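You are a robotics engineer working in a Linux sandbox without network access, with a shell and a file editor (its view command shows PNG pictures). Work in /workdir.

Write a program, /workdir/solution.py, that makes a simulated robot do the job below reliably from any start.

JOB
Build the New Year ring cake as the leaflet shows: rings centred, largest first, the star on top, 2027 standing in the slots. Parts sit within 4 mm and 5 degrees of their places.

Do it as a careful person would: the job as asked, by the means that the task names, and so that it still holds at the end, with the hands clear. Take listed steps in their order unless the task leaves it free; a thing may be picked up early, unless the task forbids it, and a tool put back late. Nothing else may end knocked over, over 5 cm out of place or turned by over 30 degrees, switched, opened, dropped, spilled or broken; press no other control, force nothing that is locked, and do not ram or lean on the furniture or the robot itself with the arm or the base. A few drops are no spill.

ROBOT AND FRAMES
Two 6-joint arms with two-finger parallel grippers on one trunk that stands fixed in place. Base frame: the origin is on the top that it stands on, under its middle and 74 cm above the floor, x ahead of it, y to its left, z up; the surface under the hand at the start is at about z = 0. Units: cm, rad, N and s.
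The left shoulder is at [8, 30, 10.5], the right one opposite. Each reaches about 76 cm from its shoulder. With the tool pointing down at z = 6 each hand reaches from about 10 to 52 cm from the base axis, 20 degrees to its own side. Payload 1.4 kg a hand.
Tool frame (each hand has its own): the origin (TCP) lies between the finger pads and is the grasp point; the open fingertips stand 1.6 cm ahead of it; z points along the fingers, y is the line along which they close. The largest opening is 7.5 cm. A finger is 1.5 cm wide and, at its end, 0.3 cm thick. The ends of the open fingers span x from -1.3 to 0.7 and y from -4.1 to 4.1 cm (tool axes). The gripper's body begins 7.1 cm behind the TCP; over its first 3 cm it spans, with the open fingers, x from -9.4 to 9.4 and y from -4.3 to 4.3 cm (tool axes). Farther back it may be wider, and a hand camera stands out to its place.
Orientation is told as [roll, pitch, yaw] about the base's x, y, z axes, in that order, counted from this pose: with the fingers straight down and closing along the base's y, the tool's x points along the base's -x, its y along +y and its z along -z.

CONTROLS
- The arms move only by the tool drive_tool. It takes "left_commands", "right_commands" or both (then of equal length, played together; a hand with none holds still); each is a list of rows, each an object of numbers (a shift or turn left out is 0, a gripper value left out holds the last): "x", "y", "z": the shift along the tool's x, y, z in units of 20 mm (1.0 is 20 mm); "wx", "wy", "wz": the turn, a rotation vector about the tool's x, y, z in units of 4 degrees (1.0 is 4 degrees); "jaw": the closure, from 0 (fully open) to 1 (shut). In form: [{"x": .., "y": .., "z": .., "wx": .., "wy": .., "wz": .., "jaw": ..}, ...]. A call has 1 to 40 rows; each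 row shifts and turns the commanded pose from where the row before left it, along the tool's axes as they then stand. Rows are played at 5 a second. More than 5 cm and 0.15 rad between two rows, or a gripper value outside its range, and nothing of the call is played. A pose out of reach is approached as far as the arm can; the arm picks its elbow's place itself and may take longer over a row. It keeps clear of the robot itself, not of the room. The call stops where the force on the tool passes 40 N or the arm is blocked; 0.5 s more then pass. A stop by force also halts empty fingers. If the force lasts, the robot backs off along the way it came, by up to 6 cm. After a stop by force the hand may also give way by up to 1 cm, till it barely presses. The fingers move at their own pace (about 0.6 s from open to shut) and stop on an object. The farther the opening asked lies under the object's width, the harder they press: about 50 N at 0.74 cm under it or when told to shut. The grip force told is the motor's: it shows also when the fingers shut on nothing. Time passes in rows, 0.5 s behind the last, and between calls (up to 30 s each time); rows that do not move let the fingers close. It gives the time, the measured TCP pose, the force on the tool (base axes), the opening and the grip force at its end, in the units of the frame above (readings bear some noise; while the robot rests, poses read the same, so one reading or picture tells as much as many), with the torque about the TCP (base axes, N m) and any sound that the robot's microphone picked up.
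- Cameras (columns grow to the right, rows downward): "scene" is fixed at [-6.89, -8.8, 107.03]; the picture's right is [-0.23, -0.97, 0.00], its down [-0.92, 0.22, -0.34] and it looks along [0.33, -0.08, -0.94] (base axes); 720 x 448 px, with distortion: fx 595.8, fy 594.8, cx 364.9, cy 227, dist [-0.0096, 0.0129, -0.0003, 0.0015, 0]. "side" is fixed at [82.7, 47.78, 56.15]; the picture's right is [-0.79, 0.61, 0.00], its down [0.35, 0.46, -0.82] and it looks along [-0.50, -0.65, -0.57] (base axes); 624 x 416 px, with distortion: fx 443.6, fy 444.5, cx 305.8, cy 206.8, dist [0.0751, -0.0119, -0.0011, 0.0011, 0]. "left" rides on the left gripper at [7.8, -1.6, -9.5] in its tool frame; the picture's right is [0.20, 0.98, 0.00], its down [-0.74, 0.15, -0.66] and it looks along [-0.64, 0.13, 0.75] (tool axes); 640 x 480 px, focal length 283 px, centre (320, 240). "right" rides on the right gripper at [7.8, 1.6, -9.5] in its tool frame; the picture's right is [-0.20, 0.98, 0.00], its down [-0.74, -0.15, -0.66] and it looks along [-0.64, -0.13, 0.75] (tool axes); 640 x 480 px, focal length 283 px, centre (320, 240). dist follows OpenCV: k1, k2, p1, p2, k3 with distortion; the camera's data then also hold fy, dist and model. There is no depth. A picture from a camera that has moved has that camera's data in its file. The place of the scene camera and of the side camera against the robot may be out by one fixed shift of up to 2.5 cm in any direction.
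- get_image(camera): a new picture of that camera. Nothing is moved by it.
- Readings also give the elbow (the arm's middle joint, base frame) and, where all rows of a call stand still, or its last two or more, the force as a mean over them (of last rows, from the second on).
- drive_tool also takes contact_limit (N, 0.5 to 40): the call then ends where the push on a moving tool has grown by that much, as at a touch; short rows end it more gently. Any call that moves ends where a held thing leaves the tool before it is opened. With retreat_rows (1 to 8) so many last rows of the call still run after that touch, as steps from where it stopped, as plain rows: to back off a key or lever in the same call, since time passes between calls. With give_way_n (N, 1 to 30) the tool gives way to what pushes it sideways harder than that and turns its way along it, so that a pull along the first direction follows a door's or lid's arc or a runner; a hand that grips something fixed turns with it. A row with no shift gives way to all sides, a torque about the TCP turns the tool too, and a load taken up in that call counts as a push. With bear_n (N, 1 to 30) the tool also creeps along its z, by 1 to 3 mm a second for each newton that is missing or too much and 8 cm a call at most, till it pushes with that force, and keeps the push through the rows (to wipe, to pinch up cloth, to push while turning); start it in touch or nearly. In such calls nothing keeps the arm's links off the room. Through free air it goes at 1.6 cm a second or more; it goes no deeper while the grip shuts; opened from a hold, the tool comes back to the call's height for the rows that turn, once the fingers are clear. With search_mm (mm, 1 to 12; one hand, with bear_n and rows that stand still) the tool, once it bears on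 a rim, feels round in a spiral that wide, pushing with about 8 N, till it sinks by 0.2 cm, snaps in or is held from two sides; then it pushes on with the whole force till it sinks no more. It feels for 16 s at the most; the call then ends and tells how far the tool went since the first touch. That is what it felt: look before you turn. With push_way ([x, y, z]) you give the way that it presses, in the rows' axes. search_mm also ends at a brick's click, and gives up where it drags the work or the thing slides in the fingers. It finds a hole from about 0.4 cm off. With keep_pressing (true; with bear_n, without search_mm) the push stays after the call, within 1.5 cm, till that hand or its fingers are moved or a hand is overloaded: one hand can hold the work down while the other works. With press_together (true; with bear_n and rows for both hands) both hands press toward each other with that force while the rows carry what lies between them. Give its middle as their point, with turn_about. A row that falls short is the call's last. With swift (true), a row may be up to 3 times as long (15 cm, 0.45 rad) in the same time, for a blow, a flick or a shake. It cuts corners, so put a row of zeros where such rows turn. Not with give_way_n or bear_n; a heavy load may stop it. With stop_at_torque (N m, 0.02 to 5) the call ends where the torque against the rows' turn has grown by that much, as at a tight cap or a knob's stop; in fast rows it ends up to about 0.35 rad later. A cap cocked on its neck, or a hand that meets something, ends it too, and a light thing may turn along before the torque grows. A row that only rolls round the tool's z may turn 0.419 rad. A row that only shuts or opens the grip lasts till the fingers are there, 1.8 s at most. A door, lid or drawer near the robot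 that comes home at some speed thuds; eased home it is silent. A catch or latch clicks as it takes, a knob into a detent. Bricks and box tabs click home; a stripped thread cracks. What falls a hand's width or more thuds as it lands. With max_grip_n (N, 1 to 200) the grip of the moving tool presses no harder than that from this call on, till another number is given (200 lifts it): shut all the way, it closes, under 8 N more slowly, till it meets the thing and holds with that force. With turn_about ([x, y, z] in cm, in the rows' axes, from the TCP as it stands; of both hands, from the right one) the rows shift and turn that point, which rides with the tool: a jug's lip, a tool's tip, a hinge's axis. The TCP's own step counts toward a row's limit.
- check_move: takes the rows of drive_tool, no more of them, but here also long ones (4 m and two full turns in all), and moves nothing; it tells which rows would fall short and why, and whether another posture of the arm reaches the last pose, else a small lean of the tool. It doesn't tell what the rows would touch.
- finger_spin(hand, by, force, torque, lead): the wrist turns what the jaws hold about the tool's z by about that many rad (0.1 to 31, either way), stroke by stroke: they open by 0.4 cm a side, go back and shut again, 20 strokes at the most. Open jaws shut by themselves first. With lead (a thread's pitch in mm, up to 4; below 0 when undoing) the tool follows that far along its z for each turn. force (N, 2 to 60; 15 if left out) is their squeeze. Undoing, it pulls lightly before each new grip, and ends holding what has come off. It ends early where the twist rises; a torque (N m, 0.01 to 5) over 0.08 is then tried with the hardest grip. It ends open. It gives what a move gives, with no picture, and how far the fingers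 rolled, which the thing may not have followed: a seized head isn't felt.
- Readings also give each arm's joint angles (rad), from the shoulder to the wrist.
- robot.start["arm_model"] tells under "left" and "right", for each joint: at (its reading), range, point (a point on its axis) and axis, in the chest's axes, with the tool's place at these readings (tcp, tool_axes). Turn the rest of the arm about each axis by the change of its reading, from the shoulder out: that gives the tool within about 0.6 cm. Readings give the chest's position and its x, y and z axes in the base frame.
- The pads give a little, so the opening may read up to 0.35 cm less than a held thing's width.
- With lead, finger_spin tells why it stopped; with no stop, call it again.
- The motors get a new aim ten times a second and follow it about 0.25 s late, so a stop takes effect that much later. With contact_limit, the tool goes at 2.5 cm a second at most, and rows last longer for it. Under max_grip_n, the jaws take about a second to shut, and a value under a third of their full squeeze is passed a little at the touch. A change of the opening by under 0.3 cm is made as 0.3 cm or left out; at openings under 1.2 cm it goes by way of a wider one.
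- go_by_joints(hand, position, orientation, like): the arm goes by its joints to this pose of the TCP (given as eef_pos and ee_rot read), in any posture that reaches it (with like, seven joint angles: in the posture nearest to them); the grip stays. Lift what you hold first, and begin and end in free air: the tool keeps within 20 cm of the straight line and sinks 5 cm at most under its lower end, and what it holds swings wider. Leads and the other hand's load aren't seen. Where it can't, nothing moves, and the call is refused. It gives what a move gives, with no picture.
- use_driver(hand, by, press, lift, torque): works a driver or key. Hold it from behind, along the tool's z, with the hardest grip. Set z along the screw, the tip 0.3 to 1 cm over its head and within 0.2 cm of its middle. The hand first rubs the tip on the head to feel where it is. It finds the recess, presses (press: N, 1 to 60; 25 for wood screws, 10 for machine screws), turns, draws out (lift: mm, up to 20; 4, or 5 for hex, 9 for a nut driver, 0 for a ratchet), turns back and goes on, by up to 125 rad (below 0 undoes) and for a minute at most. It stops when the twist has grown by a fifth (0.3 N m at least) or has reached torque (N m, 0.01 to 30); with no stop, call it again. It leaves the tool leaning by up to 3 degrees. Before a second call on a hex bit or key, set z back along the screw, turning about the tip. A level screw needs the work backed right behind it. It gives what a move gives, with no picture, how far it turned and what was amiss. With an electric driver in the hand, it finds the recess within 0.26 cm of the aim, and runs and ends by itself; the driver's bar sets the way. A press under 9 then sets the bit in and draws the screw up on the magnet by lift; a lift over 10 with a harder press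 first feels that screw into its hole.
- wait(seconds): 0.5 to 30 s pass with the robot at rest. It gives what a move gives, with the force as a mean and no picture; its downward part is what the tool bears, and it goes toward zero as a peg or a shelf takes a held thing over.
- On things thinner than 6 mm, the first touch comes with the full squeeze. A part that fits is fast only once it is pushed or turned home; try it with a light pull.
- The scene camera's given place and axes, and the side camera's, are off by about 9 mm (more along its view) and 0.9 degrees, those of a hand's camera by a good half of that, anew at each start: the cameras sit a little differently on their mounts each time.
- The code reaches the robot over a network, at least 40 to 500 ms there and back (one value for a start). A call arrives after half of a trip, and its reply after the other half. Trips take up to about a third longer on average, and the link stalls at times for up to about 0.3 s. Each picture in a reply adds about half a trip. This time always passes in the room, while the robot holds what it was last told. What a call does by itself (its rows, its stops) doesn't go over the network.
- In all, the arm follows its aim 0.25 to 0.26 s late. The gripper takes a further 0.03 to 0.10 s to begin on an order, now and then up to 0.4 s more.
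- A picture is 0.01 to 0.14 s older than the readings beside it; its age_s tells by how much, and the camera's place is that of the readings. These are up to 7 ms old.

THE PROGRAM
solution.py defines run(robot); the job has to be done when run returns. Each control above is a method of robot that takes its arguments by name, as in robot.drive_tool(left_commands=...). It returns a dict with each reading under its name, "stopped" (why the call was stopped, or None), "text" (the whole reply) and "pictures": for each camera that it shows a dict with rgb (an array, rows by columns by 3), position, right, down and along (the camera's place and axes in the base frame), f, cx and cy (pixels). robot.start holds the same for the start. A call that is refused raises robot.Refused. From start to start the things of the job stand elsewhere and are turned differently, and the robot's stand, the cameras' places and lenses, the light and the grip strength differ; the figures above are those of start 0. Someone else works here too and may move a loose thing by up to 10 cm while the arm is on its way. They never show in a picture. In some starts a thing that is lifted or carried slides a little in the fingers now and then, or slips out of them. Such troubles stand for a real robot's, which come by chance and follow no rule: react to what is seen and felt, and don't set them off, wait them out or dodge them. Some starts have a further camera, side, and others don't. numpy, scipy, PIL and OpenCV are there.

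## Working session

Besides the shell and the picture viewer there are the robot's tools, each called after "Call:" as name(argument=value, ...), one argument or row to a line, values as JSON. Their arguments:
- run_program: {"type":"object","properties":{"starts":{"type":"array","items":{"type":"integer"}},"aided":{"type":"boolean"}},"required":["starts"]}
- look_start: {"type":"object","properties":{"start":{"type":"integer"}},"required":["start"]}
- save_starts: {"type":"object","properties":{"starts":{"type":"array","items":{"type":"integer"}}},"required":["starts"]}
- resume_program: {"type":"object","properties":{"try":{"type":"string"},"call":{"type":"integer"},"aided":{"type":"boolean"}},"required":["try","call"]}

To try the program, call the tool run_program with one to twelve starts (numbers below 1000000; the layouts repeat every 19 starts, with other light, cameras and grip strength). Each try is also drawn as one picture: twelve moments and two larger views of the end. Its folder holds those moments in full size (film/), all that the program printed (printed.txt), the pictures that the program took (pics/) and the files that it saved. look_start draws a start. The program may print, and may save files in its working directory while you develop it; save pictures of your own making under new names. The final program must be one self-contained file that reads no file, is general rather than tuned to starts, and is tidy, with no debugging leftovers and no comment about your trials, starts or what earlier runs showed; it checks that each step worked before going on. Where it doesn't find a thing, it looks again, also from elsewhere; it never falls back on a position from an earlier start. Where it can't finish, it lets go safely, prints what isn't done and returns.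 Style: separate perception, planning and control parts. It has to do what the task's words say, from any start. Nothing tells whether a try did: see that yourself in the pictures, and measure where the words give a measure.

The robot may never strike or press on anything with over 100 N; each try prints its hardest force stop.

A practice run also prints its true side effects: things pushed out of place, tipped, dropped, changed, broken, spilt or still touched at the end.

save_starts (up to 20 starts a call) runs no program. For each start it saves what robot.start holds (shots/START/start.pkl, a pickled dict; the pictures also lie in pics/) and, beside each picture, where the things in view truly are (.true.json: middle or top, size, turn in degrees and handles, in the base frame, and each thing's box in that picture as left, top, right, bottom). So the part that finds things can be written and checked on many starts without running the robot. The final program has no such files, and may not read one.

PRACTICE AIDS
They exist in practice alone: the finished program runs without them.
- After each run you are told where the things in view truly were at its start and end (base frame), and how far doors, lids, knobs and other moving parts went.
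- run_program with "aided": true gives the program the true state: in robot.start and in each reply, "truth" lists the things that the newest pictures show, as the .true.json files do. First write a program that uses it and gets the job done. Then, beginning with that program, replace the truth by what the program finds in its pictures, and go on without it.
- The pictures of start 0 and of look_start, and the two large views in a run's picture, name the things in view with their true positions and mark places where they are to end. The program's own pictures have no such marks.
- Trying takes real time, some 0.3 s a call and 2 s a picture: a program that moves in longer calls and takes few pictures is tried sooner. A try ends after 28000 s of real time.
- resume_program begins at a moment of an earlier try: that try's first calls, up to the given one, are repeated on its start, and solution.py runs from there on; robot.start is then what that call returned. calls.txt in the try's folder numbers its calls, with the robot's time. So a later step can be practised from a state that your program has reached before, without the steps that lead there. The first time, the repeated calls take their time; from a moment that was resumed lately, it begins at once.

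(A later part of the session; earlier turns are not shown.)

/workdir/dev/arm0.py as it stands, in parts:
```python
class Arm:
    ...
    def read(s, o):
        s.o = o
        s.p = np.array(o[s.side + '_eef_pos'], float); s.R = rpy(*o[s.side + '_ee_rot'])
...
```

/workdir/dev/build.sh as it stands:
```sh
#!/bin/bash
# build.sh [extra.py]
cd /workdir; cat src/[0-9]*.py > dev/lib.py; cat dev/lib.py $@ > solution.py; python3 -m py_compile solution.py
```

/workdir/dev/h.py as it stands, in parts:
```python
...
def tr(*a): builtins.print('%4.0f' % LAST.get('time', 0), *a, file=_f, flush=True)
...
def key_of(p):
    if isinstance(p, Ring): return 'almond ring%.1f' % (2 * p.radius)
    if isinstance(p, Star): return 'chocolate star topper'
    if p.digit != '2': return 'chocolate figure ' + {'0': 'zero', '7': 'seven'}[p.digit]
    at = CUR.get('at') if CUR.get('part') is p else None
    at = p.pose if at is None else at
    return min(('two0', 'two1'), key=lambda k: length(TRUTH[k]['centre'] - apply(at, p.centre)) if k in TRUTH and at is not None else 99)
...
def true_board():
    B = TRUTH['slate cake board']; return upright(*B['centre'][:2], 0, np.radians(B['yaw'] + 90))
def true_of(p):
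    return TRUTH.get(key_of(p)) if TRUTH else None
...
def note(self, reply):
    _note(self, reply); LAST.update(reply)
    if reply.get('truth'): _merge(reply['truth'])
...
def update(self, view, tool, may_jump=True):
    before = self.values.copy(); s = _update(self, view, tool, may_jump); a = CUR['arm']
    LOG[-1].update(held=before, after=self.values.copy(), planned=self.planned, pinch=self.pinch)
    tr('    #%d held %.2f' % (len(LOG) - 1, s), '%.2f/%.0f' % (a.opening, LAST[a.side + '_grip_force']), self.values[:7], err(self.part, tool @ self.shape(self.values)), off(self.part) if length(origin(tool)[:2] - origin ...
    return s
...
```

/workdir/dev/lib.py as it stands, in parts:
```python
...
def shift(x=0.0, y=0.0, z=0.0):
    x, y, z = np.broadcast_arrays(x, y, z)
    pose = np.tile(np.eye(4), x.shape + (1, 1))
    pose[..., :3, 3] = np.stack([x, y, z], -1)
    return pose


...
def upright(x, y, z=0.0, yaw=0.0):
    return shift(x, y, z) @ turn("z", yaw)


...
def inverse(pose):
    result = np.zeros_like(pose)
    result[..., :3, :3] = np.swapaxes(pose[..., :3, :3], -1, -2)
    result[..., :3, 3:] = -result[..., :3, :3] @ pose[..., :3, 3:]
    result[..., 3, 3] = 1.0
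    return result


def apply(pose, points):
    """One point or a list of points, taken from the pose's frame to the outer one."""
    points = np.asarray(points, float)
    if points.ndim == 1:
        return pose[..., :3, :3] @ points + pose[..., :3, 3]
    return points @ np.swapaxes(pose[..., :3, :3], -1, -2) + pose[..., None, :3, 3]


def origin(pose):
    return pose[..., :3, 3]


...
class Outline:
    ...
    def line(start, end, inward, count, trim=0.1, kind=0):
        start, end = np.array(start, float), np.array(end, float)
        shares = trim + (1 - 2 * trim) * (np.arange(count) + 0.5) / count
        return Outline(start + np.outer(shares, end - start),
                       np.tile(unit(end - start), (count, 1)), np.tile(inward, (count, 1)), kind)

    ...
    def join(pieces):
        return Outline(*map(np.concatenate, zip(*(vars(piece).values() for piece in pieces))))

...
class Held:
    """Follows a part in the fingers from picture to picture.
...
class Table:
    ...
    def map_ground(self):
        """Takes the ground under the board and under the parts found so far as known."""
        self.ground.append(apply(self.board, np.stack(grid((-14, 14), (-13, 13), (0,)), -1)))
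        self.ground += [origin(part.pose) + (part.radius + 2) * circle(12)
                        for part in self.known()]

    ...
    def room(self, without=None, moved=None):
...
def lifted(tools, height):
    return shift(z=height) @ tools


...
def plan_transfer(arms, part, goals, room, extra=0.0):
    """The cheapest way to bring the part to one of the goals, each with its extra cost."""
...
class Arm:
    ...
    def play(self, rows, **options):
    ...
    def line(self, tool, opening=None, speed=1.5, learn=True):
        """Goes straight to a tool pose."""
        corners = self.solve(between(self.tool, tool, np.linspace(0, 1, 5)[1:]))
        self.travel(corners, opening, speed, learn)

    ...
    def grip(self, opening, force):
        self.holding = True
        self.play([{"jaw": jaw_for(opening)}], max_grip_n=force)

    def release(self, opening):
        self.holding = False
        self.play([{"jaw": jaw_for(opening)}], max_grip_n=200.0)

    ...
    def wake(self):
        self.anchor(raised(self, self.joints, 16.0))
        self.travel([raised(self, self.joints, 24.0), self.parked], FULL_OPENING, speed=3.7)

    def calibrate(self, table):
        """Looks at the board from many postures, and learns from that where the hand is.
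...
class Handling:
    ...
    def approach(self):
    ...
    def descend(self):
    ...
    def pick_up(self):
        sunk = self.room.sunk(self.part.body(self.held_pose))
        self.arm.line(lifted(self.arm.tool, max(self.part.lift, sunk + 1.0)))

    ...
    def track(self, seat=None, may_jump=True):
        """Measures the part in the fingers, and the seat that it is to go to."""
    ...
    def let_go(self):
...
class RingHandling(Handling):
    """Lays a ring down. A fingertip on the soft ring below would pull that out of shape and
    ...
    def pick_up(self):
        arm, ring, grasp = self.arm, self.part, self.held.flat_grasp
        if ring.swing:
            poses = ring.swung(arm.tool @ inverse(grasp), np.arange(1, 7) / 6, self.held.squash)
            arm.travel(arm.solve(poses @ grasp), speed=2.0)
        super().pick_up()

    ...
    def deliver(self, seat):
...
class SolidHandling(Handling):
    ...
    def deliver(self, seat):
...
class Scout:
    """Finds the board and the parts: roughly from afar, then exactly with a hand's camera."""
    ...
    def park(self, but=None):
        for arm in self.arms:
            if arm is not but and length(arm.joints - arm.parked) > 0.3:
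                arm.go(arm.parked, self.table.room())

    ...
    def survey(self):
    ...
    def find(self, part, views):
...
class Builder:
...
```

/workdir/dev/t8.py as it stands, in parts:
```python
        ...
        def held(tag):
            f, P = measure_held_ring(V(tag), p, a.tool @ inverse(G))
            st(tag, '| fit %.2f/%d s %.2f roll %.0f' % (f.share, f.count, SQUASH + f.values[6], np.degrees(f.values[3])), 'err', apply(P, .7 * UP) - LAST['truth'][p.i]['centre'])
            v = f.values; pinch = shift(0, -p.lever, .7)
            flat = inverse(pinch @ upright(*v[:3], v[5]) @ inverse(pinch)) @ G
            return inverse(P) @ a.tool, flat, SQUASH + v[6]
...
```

```bash
cd /workdir/dev; cat > exp5.py <<'E'
def build(self):
    for arm in self.arms: arm.wake()
    self.scout.survey(); t = self.table
    arms = sorted(self.arms, key=lambda a: a.handicap)
    self.arms[1].handicap = np.inf; self.arms[1].calibration.sightings = [1]
    def find_all(s):
        for p in t.rings[6:8]: s.find(p, s.first_overview)
    Scout.find_all = find_all
    arm = self.arms[0]; self.scout.park(but=arm); arm.calibrate(t)
    for p in t.parts:
        if p.pose is None: p.pose = shift(*true_of(p)['centre'][:2], .4) if true_of(p) else shift(0, 0, 0)
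        p.lost = False
    t.map_ground()
    def rd(): return '%.2f/%.1f' % (arm.opening, arm.grip_force)
    for ring, off in ((t.rings[7], 0), (t.rings[7], 8), (t.rings[6], 0), (t.rings[7], 15)):
        T = true_of(ring); ring.pose = upright(*origin(ring.pose), np.radians(T['yaw'] + off))
        plan = plan_transfer([arm], ring, ring.pose[None], t.room(ring))
        h = RingHandling(t, ring, plan)
        try:
            CUR['at'] = None; CUR.update(part=ring, key=key_of(ring), arm=arm, h=h, done=False)
            h.approach(); h.descend()
        except Trouble as e: tr('trouble', e); continue
        for first in (2.5, 3.5, 5.0):
            o = []
            for k in range(3):
                t0 = arm.time; arm.grip(0.0, first); a = rd(); t1 = arm.time
                arm.play([{}], max_grip_n=2.5); b = rd(); t2 = arm.time
                arm.note(self.robot.wait(seconds=.5)); c = rd()
                arm.release(3.0); o.append('%s (%.1f) %s (%.1f) %s' % (a, t1 - t0, b, t2 - t1, c))
            tr('EXP L%d off %d first %.1f: ' % (ring.level, off, first) + ' | '.join(o))
        arm.line(lifted(arm.tool, 3.0))
    arm.note(self.robot.wait(seconds=.5))
Builder.build = build
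Builder.finish = lambda self: None
E
cd ..; dev/build.sh dev/h.py dev/exp5.py
```

```text
(no output)
```

Call:
run_program(
  starts=[219,226,215,222],
  aided=true,
)

```text
start 219: the program ran to its end; ended at 101 s after 58 calls; force stops 0; side effects: none; picture: runs/050_start219/film.png
truly, at the start (base frame, cm): slate cake board middle [36.2, -26.0, 1.0], turned -94.0 degrees; almond ring middle [24.1, 8.4, 1.1], turned -92.0 degrees; almond ring middle [46.3, -63.5, 1.1], turned -87.0 degrees; almond ring middle [40.1, -3.5, 1.1], turned -92.0 degrees; almond ring middle [32.3, -51.7, 1.1], turned -87.0 degrees; almond ring middle [27.5, -66.6, 1.1], turned -87.0 degrees; almond ring middle [43.5, 11.2, 1.1], turned -92.0 degrees; almond ring middle [24.1, 8.4, 1.1], turned -92.0 degrees; almond ring middle [46.3, -63.5, 1.1], turned -87.0 degrees; almond ring middle [40.1, -3.5, 1.1], turned -92.0 degrees; almond ring middle [32.3, -51.7, 1.1], turned -87.0 degrees; chocolate star topper middle [20.0, -6.5, 3.9], turned -92.0 degrees; chocolate figure two middle [18.1, -22.5, 3.7], turned -97.0 degrees; chocolate figure zero middle [16.7, -34.5, 3.7], turned -97.0 degrees; chocolate figure two middle [17.4, -28.5, 3.7], turned -97.0 degrees; chocolate figure seven middle [18.8, -16.7, 3.7], turned -97.0 degrees
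truly, at the end (base frame, cm): slate cake board middle [36.2, -26.0, 1.0], turned -94.0 degrees; almond ring middle [24.1, 8.4, 1.1], turned -92.0 degrees; almond ring middle [46.3, -63.5, 1.1], turned -87.0 degrees; almond ring middle [40.1, -3.5, 1.1], turned -92.0 degrees; almond ring middle [32.3, -51.7, 1.1], turned -87.0 degrees; almond ring middle [27.5, -66.6, 1.1], turned -87.0 degrees; almond ring middle [43.5, 11.2, 1.1], turned -92.0 degrees; almond ring middle [24.1, 8.4, 1.1], turned -92.0 degrees; almond ring middle [46.5, -63.5, 1.1], turned -80.0 degrees; almond ring middle [40.1, -3.5, 1.1], turned -92.0 degrees; almond ring middle [32.3, -51.7, 1.1], turned -87.0 degrees; chocolate star topper middle [20.0, -6.5, 3.9], turned -92.0 degrees; chocolate figure two middle [18.1, -22.5, 3.7], turned -97.0 degrees; chocolate figure zero middle [16.7, -34.5, 3.7], turned -97.0 degrees; chocolate figure two middle [17.4, -28.5, 3.7], turned -97.0 degrees; chocolate figure seven middle [18.8, -16.7, 3.7], turned -97.0 degrees
Giving up: the right arm was stopped: stopped in row 1 (right hand): the held thing left the tool; the commanded pose is now the measured one

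start 226: the program ran to its end; ended at 308 s after 172 calls; force stops 0; side effects: rc ring7 broken; picture: runs/050_start226/film.png
truly, at the start (base frame, cm): slate cake board middle [40.6, -20.5, 1.0], turned -91.0 degrees; almond ring middle [21.2, 13.0, 1.1], turned -89.0 degrees; almond ring middle [46.6, -58.6, 1.1], turned -94.0 degrees; almond ring middle [37.8, 1.9, 1.1], turned -89.0 degrees; almond ring middle [34.0, -45.2, 1.1], turned -94.0 degrees; almond ring middle [27.5, -59.5, 1.1], turned -94.0 degrees; almond ring middle [40.5, 16.7, 1.1], turned -89.0 degrees; almond ring middle [21.2, 13.0, 1.1], turned -89.0 degrees; almond ring middle [46.6, -58.6, 1.1], turned -94.0 degrees; almond ring middle [37.8, 1.9, 1.1], turned -89.0 degrees; almond ring middle [34.0, -45.2, 1.1], turned -94.0 degrees; chocolate star topper middle [17.8, -2.0, 3.9], turned -89.0 degrees; chocolate figure two middle [21.3, -17.4, 3.7], turned -84.0 degrees; chocolate figure zero middle [22.5, -29.4, 3.7], turned -84.0 degrees; chocolate figure two middle [21.9, -23.4, 3.7], turned -84.0 degrees; chocolate figure seven middle [20.7, -11.5, 3.7], turned -84.0 degrees
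truly, at the end (base frame, cm): slate cake board middle [40.6, -20.5, 1.0], turned -91.0 degrees; almond ring middle [21.2, 13.0, 1.1], turned -89.0 degrees; almond ring middle [46.6, -58.6, 1.1], turned -94.0 degrees; almond ring middle [37.8, 1.9, 1.1], turned -89.0 degrees; almond ring middle [33.9, -45.2, 1.1], turned -94.0 degrees; almond ring middle [27.5, -59.5, 1.1], turned -94.0 degrees; almond ring middle [40.5, 16.7, 1.1], turned -89.0 degrees; almond ring middle [21.1, 13.3, 1.1], turned -86.0 degrees; almond ring middle [46.1, -58.8, 1.1], turned -98.0 degrees; almond ring middle [37.8, 1.9, 1.1], turned -89.0 degrees; almond ring middle [33.9, -45.2, 1.1], turned -94.0 degrees; chocolate star topper middle [17.8, -2.0, 3.9], turned -89.0 degrees; chocolate figure two middle [21.3, -17.4, 3.7], turned -84.0 degrees; chocolate figure zero middle [22.5, -29.4, 3.7], turned -84.0 degrees; chocolate figure two middle [21.9, -23.4, 3.7], turned -84.0 degrees; chocolate figure seven middle [20.7, -11.5, 3.7], turned -84.0 degrees

start 215: the program ran to its end; ended at 206 s after 125 calls; force stops 0; side effects: rc ring7 broken; picture: runs/050_start215/film.png
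truly, at the start (base frame, cm): slate cake board middle [36.5, -26.0, 1.0], turned -90.0 degrees; almond ring middle [24.5, 8.5, 1.1], turned -92.0 degrees; almond ring middle [46.8, -66.1, 1.1], turned -104.0 degrees; almond ring middle [40.4, -3.6, 1.1], turned -92.0 degrees; almond ring middle [36.7, -50.7, 1.1], turned -104.0 degrees; almond ring middle [27.8, -63.6, 1.1], turned -104.0 degrees; almond ring middle [43.9, 11.1, 1.1], turned -92.0 degrees; almond ring middle [24.5, 8.5, 1.1], turned -92.0 degrees; almond ring middle [46.8, -66.1, 1.1], turned -104.0 degrees; almond ring middle [40.4, -3.6, 1.1], turned -92.0 degrees; almond ring middle [36.7, -50.7, 1.1], turned -104.0 degrees; chocolate star topper middle [20.2, -6.3, 3.9], turned -92.0 degrees; chocolate figure two middle [19.4, -23.7, 3.7], turned -97.0 degrees; chocolate figure zero middle [17.9, -35.7, 3.7], turned -97.0 degrees; chocolate figure two middle [18.7, -29.7, 3.7], turned -97.0 degrees; chocolate figure seven middle [20.1, -17.8, 3.7], turned -97.0 degrees
truly, at the end (base frame, cm): slate cake board middle [36.5, -26.0, 1.0], turned -90.0 degrees; almond ring middle [24.5, 8.5, 1.1], turned -92.0 degrees; almond ring middle [46.8, -66.1, 1.1], turned -104.0 degrees; almond ring middle [40.4, -3.6, 1.1], turned -92.0 degrees; almond ring middle [36.7, -50.7, 1.1], turned -104.0 degrees; almond ring middle [27.8, -63.6, 1.1], turned -104.0 degrees; almond ring middle [43.9, 11.1, 1.1], turned -92.0 degrees; almond ring middle [24.4, 8.5, 1.1], turned -93.0 degrees; almond ring middle [46.5, -66.2, 1.1], turned -99.0 degrees; almond ring middle [40.4, -3.6, 1.1], turned -92.0 degrees; almond ring middle [36.7, -50.7, 1.1], turned -104.0 degrees; chocolate star topper middle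 [20.2, -6.3, 3.9], turned -92.0 degrees; chocolate figure two middle [19.4, -23.7, 3.7], turned -97.0 degrees; chocolate figure zero middle [17.9, -35.7, 3.7], turned -97.0 degrees; chocolate figure two middle [18.7, -29.7, 3.7], turned -97.0 degrees; chocolate figure seven middle [20.1, -17.8, 3.7], turned -97.0 degrees

start 222: the program ran to its end; ended at 297 s after 168 calls; force stops 0; side effects: rc ring7 broken; picture: runs/050_start222/film.png
truly, at the start (base frame, cm): slate cake board middle [41.5, -21.0, 1.0], turned -90.0 degrees; almond ring middle [27.9, 13.3, 1.1], turned -89.0 degrees; almond ring middle [50.9, -60.6, 1.1], turned -98.0 degrees; almond ring middle [44.5, 2.2, 1.1], turned -89.0 degrees; almond ring middle [39.3, -46.4, 1.1], turned -98.0 degrees; almond ring middle [31.8, -60.2, 1.1], turned -98.0 degrees; almond ring middle [47.1, 17.0, 1.1], turned -89.0 degrees; almond ring middle [27.9, 13.3, 1.1], turned -89.0 degrees; almond ring middle [50.9, -60.6, 1.1], turned -98.0 degrees; almond ring middle [44.5, 2.2, 1.1], turned -89.0 degrees; almond ring middle [39.3, -46.4, 1.1], turned -98.0 degrees; chocolate star topper middle [24.6, -1.8, 3.9], turned -89.0 degrees; chocolate figure two middle [18.8, -17.7, 3.7], turned -92.0 degrees; chocolate figure zero middle [18.4, -29.7, 3.7], turned -92.0 degrees; chocolate figure two middle [18.6, -23.7, 3.7], turned -92.0 degrees; chocolate figure seven middle [18.9, -11.8, 3.7], turned -92.0 degrees
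truly, at the end (base frame, cm): slate cake board middle [41.5, -21.0, 1.0], turned -90.0 degrees; almond ring middle [28.2, 13.3, 1.1], turned -89.0 degrees; almond ring middle [50.8, -60.7, 1.1], turned -98.0 degrees; almond ring middle [44.9, 2.1, 1.1], turned -89.0 degrees; almond ring middle [39.2, -46.4, 1.1], turned -98.0 degrees; almond ring middle [31.7, -60.1, 1.1], turned -98.0 degrees; almond ring middle [47.5, 17.0, 1.1], turned -89.0 degrees; almond ring middle [27.4, 13.4, 1.1], turned -86.0 degrees; almond ring middle [51.4, -61.6, 0.8], turned -90.0 degrees; almond ring middle [44.9, 2.1, 1.1], turned -89.0 degrees; almond ring middle [39.2, -46.4, 1.1], turned -98.0 degrees; chocolate star topper middle [25.0, -1.8, 3.9], turned -89.0 degrees; chocolate figure two middle [18.8, -17.7, 3.7], turned -92.0 degrees; chocolate figure zero middle [18.4, -29.7, 3.7], turned -92.0 degrees; chocolate figure two middle [18.6, -23.7, 3.7], turned -92.0 degrees; chocolate figure seven middle [18.9, -11.8, 3.7], turned -92.0 degrees
```

```bash
cd /workdir; for r in runs/050*; do echo $r; grep -E 'EXP|rouble|Error' $r/trace.txt; done
```

```text
runs/050_start215
  85 EXP L7 off 0 first 2.5: 1.30/5.3 (2.6) 1.31/5.2 (0.8) 1.31/5.1 | 1.57/3.2 (1.8) 1.22/21.4 (1.8) 1.24/6.6 | 1.44/5.4 (2.1) 1.40/2.6 (0.8) 1.40/2.6
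 102 EXP L7 off 0 first 3.5: 1.37/10.1 (2.4) 1.06/5.3 (1.4) 1.10/6.3 | 1.30/4.6 (2.0) 1.24/3.4 (0.9) 1.24/2.2 | 1.01/33.6 (2.5) 0.76/28.4 (0.9) 0.67/23.0
 118 EXP L7 off 0 first 5.0: 0.85/7.0 (2.3) 0.81/5.8 (0.9) 0.79/5.1 | 0.61/45.7 (2.3) 0.61/7.7 (0.9) 0.63/6.7 | 0.74/4.1 (2.3) 0.72/2.7 (0.9) 0.70/2.9
 127 trouble the 7.6 cm ring is not where it was
 163 EXP L6 off 0 first 2.5: 1.49/4.9 (2.1) 1.46/2.6 (0.9) 1.46/2.0 | 1.39/2.3 (2.4) 1.39/2.9 (0.8) 1.39/2.4 | 1.48/4.7 (1.9) 1.44/2.7 (0.9) 1.42/2.4
 178 EXP L6 off 0 first 3.5: 1.49/4.1 (1.9) 1.48/2.0 (0.9) 1.48/2.2 | 1.46/5.3 (1.9) 1.42/3.5 (0.9) 1.42/3.5 | 1.49/4.4 (1.9) 1.46/2.4 (0.8) 1.46/2.4
 193 EXP L6 off 0 first 5.0: 1.51/3.8 (1.9) 1.49/2.3 (0.8) 1.48/1.9 | 1.48/5.3 (1.8) 1.42/3.0 (0.9) 1.42/3.0 | 1.49/4.2 (1.9) 1.48/2.6 (0.9) 1.46/2.4
 203 trouble the 7.6 cm ring is not where it was
runs/050_start219
  86 EXP L7 off 0 first 2.5: 1.52/3.2 (1.9) 1.50/1.9 (0.9) 1.47/2.3 | 1.45/4.0 (1.9) 1.43/2.2 (0.9) 1.43/2.8 | 1.47/2.9 (1.9) 1.45/1.7 (0.9) 1.45/1.5
runs/050_start222
  90 EXP L7 off 0 first 2.5: 1.38/3.0 (2.6) 1.41/5.2 (1.1) 1.41/5.3 | 1.49/4.2 (2.0) 1.46/2.5 (1.1) 1.46/2.5 | 1.34/4.1 (2.6) 1.34/4.7 (1.0) 1.34/4.4
 109 EXP L7 off 0 first 3.5: 1.30/2.7 (2.6) 1.31/5.4 (1.2) 1.33/4.8 | 1.49/4.0 (2.1) 1.47/2.0 (1.2) 1.46/1.9 | 1.54/2.7 (2.1) 1.30/4.2 (1.7) 1.31/4.1
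 128 EXP L7 off 0 first 5.0: 1.47/3.6 (2.1) 1.34/3.6 (1.5) 1.34/3.9 | 1.34/3.5 (2.5) 1.34/3.5 (1.1) 1.34/3.8 | 1.50/3.4 (2.0) 1.34/4.0 (1.6) 1.34/4.0
 169 EXP L7 off 8 first 2.5: 1.34/5.2 (2.4) 1.31/3.7 (1.1) 1.31/3.1 | 1.30/22.1 (2.1) 1.30/3.3 (1.0) 1.30/2.8 | 1.10/26.7 (3.1) 1.15/5.7 (1.1) 1.15/6.1
 187 EXP L7 off 8 first 3.5: 1.25/3.6 (2.6) 1.25/3.4 (1.1) 1.25/3.7 | 1.34/4.4 (2.3) 1.31/3.0 (1.1) 1.31/2.9 | 1.31/5.3 (2.3) 1.30/3.0 (1.1) 1.28/3.4
 206 EXP L7 off 8 first 5.0: 1.30/3.3 (2.6) 1.30/3.0 (1.1) 1.30/2.9 | 1.33/6.6 (2.1) 1.28/3.7 (1.2) 1.28/2.7 | 1.04/27.9 (3.0) 0.86/18.3 (1.1) 0.54/3.8
 248 EXP L6 off 0 first 2.5: 1.31/4.4 (2.6) 1.31/4.5 (1.1) 1.33/4.4 | 1.55/1.4 (2.1) 1.38/2.7 (1.6) 1.38/3.5 | 1.52/2.5 (2.0) 1.50/2.0 (1.1) 1.50/1.7
 265 EXP L6 off 0 first 3.5: 1.54/2.0 (2.1) 1.42/2.6 (1.0) 1.42/2.9 | 1.57/2.1 (1.9) 1.36/4.6 (1.6) 1.36/4.6 | 1.50/3.5 (2.0) 1.47/1.5 (1.1) 1.47/1.6
 284 EXP L6 off 0 first 5.0: 1.50/19.4 (2.1) 1.39/4.1 (1.1) 1.39/3.2 | 1.54/2.5 (2.0) 1.15/5.2 (1.6) 1.20/7.0 | 1.26/3.5 (2.5) 1.28/4.3 (1.1) 1.28/4.2
 293 trouble the 7.6 cm ring is not where it was
runs/050_start226
  98 EXP L7 off 0 first 2.5: 1.57/2.0 (2.1) 1.43/2.4 (1.6) 1.43/3.4 | 1.56/1.8 (2.1) 1.40/2.7 (1.8) 1.40/3.1 | 1.48/4.1 (2.2) 1.44/2.1 (1.1) 1.44/2.4
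 117 EXP L7 off 0 first 3.5: 1.51/3.5 (2.1) 1.47/2.0 (1.2) 1.47/1.2 | 1.51/2.6 (2.2) 1.24/4.1 (1.8) 1.26/5.0 | 1.51/2.8 (2.0) 1.22/3.8 (1.7) 1.24/5.1
 136 EXP L7 off 0 first 5.0: 1.33/11.9 (2.6) 1.33/2.4 (1.2) 1.33/2.3 | 1.32/3.4 (2.9) 1.32/3.3 (1.1) 1.32/3.4 | 1.45/13.7 (2.3) 1.33/3.7 (1.1) 1.33/3.1
 173 EXP L7 off 8 first 2.5: 1.33/3.1 (2.3) 1.30/2.5 (1.1) 1.30/1.7 | 1.30/4.3 (2.3) 1.27/3.4 (1.2) 1.26/2.9 | 1.35/1.5 (2.7) 1.33/1.6 (1.1) 1.33/2.0
 194 EXP L7 off 8 first 3.5: 1.17/3.4 (2.8) 1.20/4.8 (1.1) 1.20/4.0 | 1.24/0.7 (2.7) 1.09/5.4 (1.7) 1.09/5.0 | 1.00/28.8 (2.8) 1.03/5.3 (1.1) 1.03/5.2
 213 EXP L7 off 8 first 5.0: 1.22/4.5 (2.3) 1.19/2.7 (1.1) 1.19/2.0 | 0.90/34.0 (2.8) 0.68/23.6 (1.1) 0.61/6.2 | 0.79/4.5 (2.6) 0.76/2.6 (1.2) 0.75/2.6
 258 EXP L6 off 0 first 2.5: 1.38/3.4 (2.6) 1.36/3.2 (1.1) 1.36/3.1 | 1.51/3.0 (2.5) 1.40/1.7 (1.7) 1.35/3.6 | 1.51/3.3 (2.0) 1.48/1.5 (1.2) 1.33/4.0
 276 EXP L6 off 0 first 3.5: 1.51/3.6 (2.2) 1.48/1.1 (1.1) 1.47/1.8 | 1.47/4.2 (2.2) 1.43/2.9 (1.1) 1.43/2.9 | 1.50/3.6 (2.1) 1.45/2.0 (1.1) 1.45/1.2
 294 EXP L6 off 0 first 5.0: 1.45/5.2 (2.1) 1.41/3.1 (1.1) 1.41/2.6 | 1.48/4.7 (2.2) 1.45/2.4 (1.1) 1.44/1.1 | 1.51/3.0 (2.3) 1.36/3.0 (1.6) 1.36/3.2
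 304 trouble the 7.6 cm ring is not where it was
```

```bash
cd /workdir; for r in runs/01[0-9]* runs/03[2-9]* runs/040*; do echo "== $r $(wc -l < $r/printed.txt) $(grep -h -E 'arm.grip\(|max_grip_n|squeeze =' $r/solution.py | tr -s ' ' | tr '\n' ';' | cut -c1-330)"; done
```

```text
== runs/010_start5 0  t0 = LAST['time']; a.set_opening(asked, max_grip_n=force); st(); dt = LAST['time'] - t0;
== runs/010_start8 0  t0 = LAST['time']; a.set_opening(asked, max_grip_n=force); st(); dt = LAST['time'] - t0;
== runs/011_start5 0  S.append('\n [%g]' % force); a.set_opening(0, max_grip_n=force); st();
== runs/011_start8 0  S.append('\n [%g]' % force); a.set_opening(0, max_grip_n=force); st();
== runs/012_start5 0  S.append('[%g]' % force); a.set_opening(0, max_grip_n=force); st();
== runs/013_start5 0  a.set_opening(0, max_grip_n=6 if i < 5 else 4); a.note(robot.wait(seconds=1.5)); st('shut'); snap(a, 'shut', part=p.i);
== runs/014_start5 0  self.squeeze = float(np.clip(0.36 * self.lever ** 2, 4.0, 7.9)); a.set_opening(0, max_grip_n=p.squeeze); a.note(robot.wait(seconds=1.5));
== runs/015_start8 17  self.squeeze = float(np.clip(0.36 * self.lever ** 2, 4.0, 7.9));
== runs/016_start8 0  t0 = r['time']; r = robot.drive_tool(right_commands=[{'jaw': 1 - w / 7.5}], max_grip_n=lim); out = [S(r)]; r = robot.drive_tool(right_commands=[{'jaw': 0}], max_grip_n=200); r = robot.wait(seconds=.5); t0 = r['time']; r = robot.drive_tool(right_commands=[{'jaw': 1, 'z': 0.02}] + [{'z': 0.001}] * (k % 3), max_grip_n=lim); out = 
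== runs/017_start8 0  self.squeeze = float(np.clip(0.36 * self.lever ** 2, 4.0, 7.9)); try: a.set_opening(w, max_grip_n=lim); a.set_opening(3.0, max_grip_n=200); a.note(robot.wait(seconds=2));
== runs/018_start5 0  self.squeeze = float(np.clip(0.36 * self.lever ** 2, 4.0, 7.9)); a.set_opening(w, max_grip_n=lim); dt = LAST['time'] - t0; if n: a.play([{'z': 0.0}], max_grip_n=1); a.set_opening(3.0, max_grip_n=200); a.note(robot.wait(seconds=.5));
== runs/018_start8 0  self.squeeze = float(np.clip(0.36 * self.lever ** 2, 4.0, 7.9)); a.set_opening(w, max_grip_n=lim); dt = LAST['time'] - t0; if n: a.play([{'z': 0.0}], max_grip_n=1); a.set_opening(3.0, max_grip_n=200); a.note(robot.wait(seconds=.5));
== runs/019_start17 0  self.squeeze = float(np.clip(0.36 * self.lever ** 2, 4.0, 7.9)); a.set_opening(w, max_grip_n=lim); dt = LAST['time'] - t0; if n: a.play([{'z': 0.0}], max_grip_n=fz); a.set_opening(2.6, max_grip_n=200);
== runs/019_start8 0  self.squeeze = float(np.clip(0.36 * self.lever ** 2, 4.0, 7.9)); a.set_opening(w, max_grip_n=lim); dt = LAST['time'] - t0; if n: a.play([{'z': 0.0}], max_grip_n=fz); a.set_opening(2.6, max_grip_n=200);
== runs/032_start113 16 
== runs/033_start113 30 
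== runs/034_start113 9 
== runs/035_start9 5  show(robot.drive_tool(right_commands=[{'jaw': 1 - w / 7.5}], max_grip_n=200.0), 'open');
== runs/036_start9 7  show(robot.drive_tool(right_commands=[{'jaw': 1 - 2.5 / 7.5}], max_grip_n=200.0), 'open');
== runs/037_start110 4  squeeze = 12.0; self.squeeze = 7.5 if by_wall else 3.5; self.play([{"jaw": jaw_for(opening)}], max_grip_n=force); self.play([{"jaw": jaw_for(opening)}], max_grip_n=200.0); arm.grip(0.0, self.part.squeeze); arm.play([{}], max_grip_n=2.5); self.arm.grip(self.grip.width - 0.4, self.part.squeeze);
== runs/037_start113 2  squeeze = 12.0; self.squeeze = 7.5 if by_wall else 3.5; self.play([{"jaw": jaw_for(opening)}], max_grip_n=force); self.play([{"jaw": jaw_for(opening)}], max_grip_n=200.0); arm.grip(0.0, self.part.squeeze); arm.play([{}], max_grip_n=2.5); self.arm.grip(self.grip.width - 0.4, self.part.squeeze);
== runs/037_start9 5  squeeze = 12.0; self.squeeze = 7.5 if by_wall else 3.5; self.play([{"jaw": jaw_for(opening)}], max_grip_n=force); self.play([{"jaw": jaw_for(opening)}], max_grip_n=200.0); arm.grip(0.0, self.part.squeeze); arm.play([{}], max_grip_n=2.5); self.arm.grip(self.grip.width - 0.4, self.part.squeeze);
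== runs/038_start9 3  show(robot.drive_tool(right_commands=[{}], max_grip_n=2.5), 'freeze'); show(robot.drive_tool(right_commands=[{'jaw': 1 - 3 / 7.5}], max_grip_n=200.0), 'open');
== runs/039_start3 1  squeeze = 12.0; self.squeeze = 7.5 if by_wall else 3.5; self.play([{"jaw": jaw_for(opening)}], max_grip_n=force); self.play([{"jaw": jaw_for(opening)}], max_grip_n=200.0); arm.grip(0.0, self.part.squeeze); arm.play([{}], max_grip_n=2.5); self.arm.grip(self.grip.width - 0.4, self.part.squeeze);
== runs/039_start9 1  squeeze = 12.0; self.squeeze = 7.5 if by_wall else 3.5; self.play([{"jaw": jaw_for(opening)}], max_grip_n=force); self.play([{"jaw": jaw_for(opening)}], max_grip_n=200.0); arm.grip(0.0, self.part.squeeze); arm.play([{}], max_grip_n=2.5); self.arm.grip(self.grip.width - 0.4, self.part.squeeze);
== runs/040_start9 1  squeeze = 12.0; self.squeeze = 7.5 if by_wall else 3.5; self.play([{"jaw": jaw_for(opening)}], max_grip_n=force); self.play([{"jaw": jaw_for(opening)}], max_grip_n=200.0); arm.grip(0.0, self.part.squeeze); arm.play([{}], max_grip_n=2.5); self.arm.grip(self.grip.width - 0.4, self.part.squeeze);
```

```bash
cd /workdir; for r in 016_start8 017_start8 018_start5 019_start8 019_start17 035_start9 036_start9 038_start9; do echo "== $r"; cat runs/$r/printed.txt | head -12 | cut -c1-420; [ -f runs/$r/trace.txt ] && grep -E '/' runs/$r/trace.txt | tail -14 | cut -c1-260; done
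```

```text
== 016_start8
close 200 1.80:0.00/39 2.90:0.00/39 3.90:0.00/38 5.00:0.00/38 6.10:0.00/39 7.10:0.00/38
close 200 1.20:0.00/38 2.30:0.00/38 3.30:0.00/38 4.40:0.00/38 5.50:0.00/38 6.50:0.00/38
close 12 5.20:0.00/0 6.20:0.00/0 7.30:0.00/0 8.40:0.00/0 9.40:0.00/0 10.50:0.00/0
close 12 5.40:0.00/0 6.50:0.00/0 7.60:0.00/0 8.60:0.00/0 9.70:0.00/0 10.80:0.00/0
close 12 5.60:0.03/0 6.70:0.03/0 7.70:0.03/0 8.80:0.03/0 9.90:0.03/0 10.90:0.03/0
close 12 5.40:0.00/0 6.40:0.00/0 7.50:0.00/0 8.60:0.00/0 9.60:0.00/0 10.70:0.00/0
close 7 5.20:0.06/0 6.20:0.06/0 7.30:0.06/0 8.40:0.06/0 9.40:0.06/0 10.50:0.06/0
close 7 5.60:0.00/12 6.70:0.00/12 7.80:0.00/12 8.80:0.00/12 9.90:0.00/12 11.00:0.00/12
close 7 5.60:0.00/0 6.70:0.00/0 7.70:0.00/0 8.80:0.00/0 9.90:0.00/0 10.90:0.00/0
close 7 5.20:0.00/0 6.20:0.00/0 7.30:0.00/0 8.40:0.00/0 9.50:0.00/0 10.50:0.00/0
close 3 5.30:0.00/20 6.40:0.00/20 7.50:0.00/20 8.60:0.00/20 9.60:0.00/20 10.70:0.00/20
close 3 5.60:0.00/0 6.70:0.00/0 7.80:0.00/0 8.80:0.00/0 9.90:0.00/0 11.00:0.00/0
close 3 5.60:0.00/0 6.70:0.00/0 7.70:0.00/0 8.80:0.00/0 9.90:0.00/0 11.00:0.00/0
close 3 5.40:0.00/0 6.40:0.00/0 7.50:0.00/0 8.60:0.00/0 9.70:0.00/0 10.70:0.00/0
== 017_start8
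== 018_start5
2 1.10 200 1.0 1.30/14 1.19/3  1.19/3  1.22/4  1.22/4  1.22/3  
2 0.00   6 2.5 1.30/3  1.27/3  1.27/3  1.27/2  1.27/3  1.27/3  
3 1.10 200 1.1 1.30/13 1.24/5  1.24/5  1.24/5  1.24/4  1.24/5  
3 1.05 200 1.0 1.27/20 1.19/6  1.22/5  1.22/6  1.22/6  1.22/6  
3 0.00   7 2.5 1.35/4  1.32/4  1.32/2  1.32/3  1.32/3  1.32/3  
3 1.15 200 1.0 1.35/13 1.27/4  1.27/4  1.27/4  1.27/4  1.27/3  
3 1.05 200 1.1 1.27/18 1.19/5  1.19/6  1.22/6  1.22/6  1.22/6  
3 0.00   6 2.5 1.35/3  1.35/2  1.35/2  1.35/3  1.35/3  1.35/2  
3 1.10 200 1.0 1.32/14 1.24/4  1.24/4  1.24/4  1.24/4  1.24/5  
4 0.00   7 2.0 1.27/8  1.22/3  1.22/4  1.22/3  1.22/3  1.22/4  
4 0.00   6 2.6 1.22/4  1.22/4  1.22/4  1.22/4  1.22/4  1.22/3  
4 1.05 200 1.1 1.22/13 1.13/3  1.16/3  1.16/4  1.16/4  1.16/5  
4 0.00   6 2.5 1.24/3  1.24/2  1.24/2  1.24/3  1.24/2  1.24/3  
4 1.15 200 1.0 1.27/8  1.19/4  1.19/4  TROUBLE BAD
== 019_start8
1.00 200 f1 r5 1.0 1.15/16 1.12/4  1.12/5  1.09/4  1.12/5  
0.80  10 f1 r5 1.6 1.26/7  1.18/3  1.18/3  1.18/3  1.18/3  
0.80  10 f3 r5 1.8 1.20/8  1.15/3  1.15/3  1.15/3  1.15/4  
0.00  12 f1 r5 1.5 1.26/8  1.18/3  1.18/4  1.18/4  1.18/3  
0.00  12 f1 r5 2.3 1.12/11 1.09/5  1.12/5  1.12/5  1.12/5  
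1.05 200 f3 r5 0.9 1.18/13 TROUBLE BAD
0.00  12 f3 r6 2.5 1.23/9  1.23/4  1.23/4  1.23/5  1.23/5  
0.00  12 f3 r6 1.8 1.29/7  1.26/5  1.26/5  1.23/5  1.23/4  
0.80  10 f1 r6 1.8 1.29/7  1.26/3  1.26/4  1.26/3  1.26/4  
1.00 200 f3 r6 1.7 1.12/9  1.15/6  1.15/6  1.15/6  1.15/6  
1.00 200 f3 r6 1.7 1.12/9  1.15/6  1.15/6  1.15/6  1.15/6  
1.00 200 f1 r6 1.7 1.12/10 1.15/6  1.15/6  1.18/5  1.18/5  
1.05 200 f3 r6 1.0 1.20/14 1.15/5  1.18/5  1.18/6  1.18/5  
0.80  10 f1 r6 1.7 1.26/8  1.23/4  1.23/4  1.23/4  1.23/3  
== 019_start17
0.00  12 f3 r4 1.6 1.39/9  1.33/3  1.33/3  1.33/3  1.33/3  
0.80  15 f1 r4 1.7 1.38/9  1.29/3  1.29/3  1.29/3  1.29/3  
0.80  10 f1 r4 1.7 1.38/9  1.31/3  1.29/4  1.29/3  1.29/3  
1.00 200 f1 r5 1.5 1.17/13 1.16/5  1.17/5  1.17/5  1.17/5  
0.00  12 f1 r5 1.9 1.29/8  1.22/3  1.22/3  1.22/3  1.22/4  
0.00  12 f3 r5 1.7 1.33/8  1.26/5  1.26/3  1.24/4  1.24/4  
1.00 200 f3 r5 1.0 1.22/17 1.17/5  1.17/4  1.17/5  1.17/5  
1.05 200 f3 r5 1.0 1.26/11 1.19/4  1.19/4  1.19/4  1.19/5  
0.80  10 f3 r5 1.7 1.31/8  1.26/5  1.22/4  1.22/3  1.22/4  
1.00 200 f3 r5 1.7 1.16/9  1.14/6  1.16/5  1.16/5  1.16/5  
0.00  12 f1 r5 1.9 1.33/8  1.22/3  1.24/3  1.24/3  1.24/3  
0.80  15 f1 r6 2.5 1.22/14 1.14/4  1.14/4  1.14/4  1.14/3  
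0.80  15 f3 r6 1.9 1.22/10 1.00/3  1.02/5  1.02/4  1.02/4  
1.05 200 f1 r6 1.0 1.16/6  TROUBLE BAD
== 035_start9
start 676.7 [46.97, -25.05, 10.3] [4.4, 1.1, 3.4] 1.35 2.9 ([45.3, -21.3, 7.5], -12.0, 0, [6.8, 8.2], [11.2, 11.2, 1.4]) ([45.5, -21.3, 8.9], -82.0, 0, [8.2, 9.6], [10.0, 10.0, 1.4])
open 678.7 [46.99, -24.95, 10.29] [-0.9, 0.0, 2.0] 1.61 0.1 ([46.4, -21.9, 7.5], -24.0, 0, [6.8, 8.2], [11.2, 11.2, 1.4]) ([45.5, -21.2, 8.9], -75.0, 0, [8.2, 9.6], [10.0, 10.0, 1.4])
open 680.2 [46.95, -25.01, 10.15] [2.0, 0.8, 1.7] 1.9 0.2 ([46.4, -21.9, 7.5], -24.0, 0, [6.8, 8.2], [11.2, 11.2, 1.4]) ([45.5, -21.2, 8.9], -75.0, 0, [8.2, 9.6], [10.0, 10.0, 1.4])
open 682.1 [46.95, -25.0, 10.13] [0.5, 0.5, 1.1] 2.21 0.0 ([46.5, -22.1, 7.5], -24.0, 0, [6.8, 8.2], [11.2, 11.2, 1.4]) ([45.5, -21.3, 8.9], -76.0, 0, [8.2, 9.6], [10.0, 10.0, 1.4])
open 684.2 [46.94, -25.0, 10.11] [1.1, -0.3, 1.4] 2.5 0.1 ([46.5, -22.2, 7.5], -24.0, 0, [6.8, 8.2], [11.2, 11.2, 1.4]) ([45.6, -21.4, 8.9], -75.0, 0, [8.2, 9.6], [10.0, 10.0, 1.4])
== 036_start9
start 676.7 [46.97, -25.05, 10.3] [4.4, 1.1, 3.4] 1.35 2.9 ([45.3, -21.3, 7.5], -12.0, 0, [6.8, 8.2]) ([45.5, -21.3, 8.9], -82.0, 0, [8.2, 9.6])
up 678.0 [46.99, -24.92, 10.31] [0.5, -0.8, -0.1] 1.3 1.7 ([46.4, -21.9, 7.5], -24.0, 0, [6.8, 8.2]) ([45.5, -21.2, 9.0], -75.0, 1, [8.2, 9.9])
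up 679.0 [46.83, -24.92, 10.29] [-4.9, -1.9, -3.3] 1.3 1.9 ([46.4, -21.9, 7.5], -24.0, 0, [6.8, 8.2]) ([45.3, -21.2, 9.0], -75.0, 1, [8.2, 9.8])
up 680.1 [46.65, -24.99, 10.3] [-3.6, 0.3, -3.4] 1.3 2.1 ([46.4, -21.9, 7.5], -24.0, 0, [6.8, 8.2]) ([45.1, -21.2, 9.0], -75.0, 1, [8.2, 9.8])
up 681.1 [46.59, -25.01, 10.47] [-5.2, -0.9, -3.0] 1.33 2.1 ([46.4, -21.9, 7.5], -24.0, 0, [6.8, 8.2]) ([45.1, -21.2, 9.1], -75.0, 2, [8.2, 10.0])
up 682.1 [46.57, -25.03, 10.72] [-3.6, 0.1, -3.0] 1.33 2.0 ([46.4, -21.9, 7.5], -24.0, 0, [6.8, 8.2]) ([45.0, -21.2, 9.2], -76.0, 3, [8.2, 10.2])
open 683.4 [46.59, -25.08, 10.76] [-3.0, -0.6, -3.1] 2.52 0.1 ([46.4, -21.9, 7.5], -24.0, 0, [6.8, 8.2]) ([45.0, -21.3, 8.9], -75.0, 0, [8.2, 9.6])
== 038_start9
start 603.9 [25.39, 15.55, 3.44] [0.5, 3.6, 0.6] 1.25 4.8 ([29.2, 13.6, 1.1], -90.0, 0, [8.8, 8.8, 1.4])
freeze 605.8 [25.42, 15.54, 3.46] [1.5, 5.0, 1.0] 0.73 23.4 ([29.3, 13.6, 1.1], -90.0, 0, [8.8, 8.8, 1.4])
open 607.5 [25.39, 15.56, 3.47] [1.7, 5.4, 0.5] 3.04 0.1 ([29.3, 13.6, 1.1], -90.0, 0, [8.8, 8.8, 1.4])
```

```bash
cd /workdir/dev; python3 - <<'E'
s=open('exp5.py').read()
i=s.index('    for ring, off in');j=s.index('    arm.note(self.robot.wait(seconds=.5))\nBuilder')
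s=s[:i]+'''    mode = int(abs(sum(self.robot.start['left_eef_pos'])) * 1000) % 2
    mode = {36.2: 0, 40.6: 1, 36.5: 1, 41.5: 0, 40.4: 0, 35.7: 1}[true_board()[0, 3].round(1)]
    def close(h):
        t0 = arm.time
        if mode == 0: arm.grip(1.2, 5.0); a = rd(); t1 = arm.time; arm.play([{}], max_grip_n=2.5)
        else: arm.grip(1.22, 200.0); a = rd(); t1 = arm.time; arm.play([{}])
        o.append('%s (%.1f) %s' % (a, t1 - t0, rd()))
    RingHandling.close = close
    for ring, off in ((t.rings[7], 0), (t.rings[7], 10), (t.rings[6], 0), (t.rings[4], 0), (t.rings[4], 8), (t.rings[7], 0)):
        try:
            T = true_of(ring); ring.lost = False; ring.pose = upright(*apply(t.board @ inverse(true_board()), T['centre'])[:2], .4, np.radians(T['yaw'] + off))
            plan = plan_transfer([arm], ring, ring.pose[None], t.room(ring))
            h = RingHandling(t, ring, plan); h.seated = False; o = []
            CUR['at'] = None; CUR.update(part=ring, key=key_of(ring), arm=arm, h=h, done=False)
            h.approach(); h.descend()
            for k in range(4): close(h); arm.release(3.0)
            close(h); reached = inverse(h.start @ plan.stance) @ arm.tool; h.held = Held(ring, h.grip, plan.grasp, reached); h.track()
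            try:
                h.lifted = True; h.pick_up(); h.track(); o.append(rd()); low = arm.tool
                for k in range(2): arm.line(shift(-8, 6, 6) @ low, speed=2.5); arm.line(low, speed=2.5); o.append(rd())
                h.track(); o.append('slid %s' % h.held.values[:3]); h.deliver(plan.goal)
            finally: h.let_go()
        except Trouble as e: o.append(str(e)[-70:])
        tr('EXP mode %d L%d off %d: ' % (mode, ring.level, off) + ' | '.join(o))
'''+s[j:]
open('exp6.py','w').write(s)
E
cd ..; dev/build.sh dev/h.py dev/exp6.py
```

```text
(no output)
```

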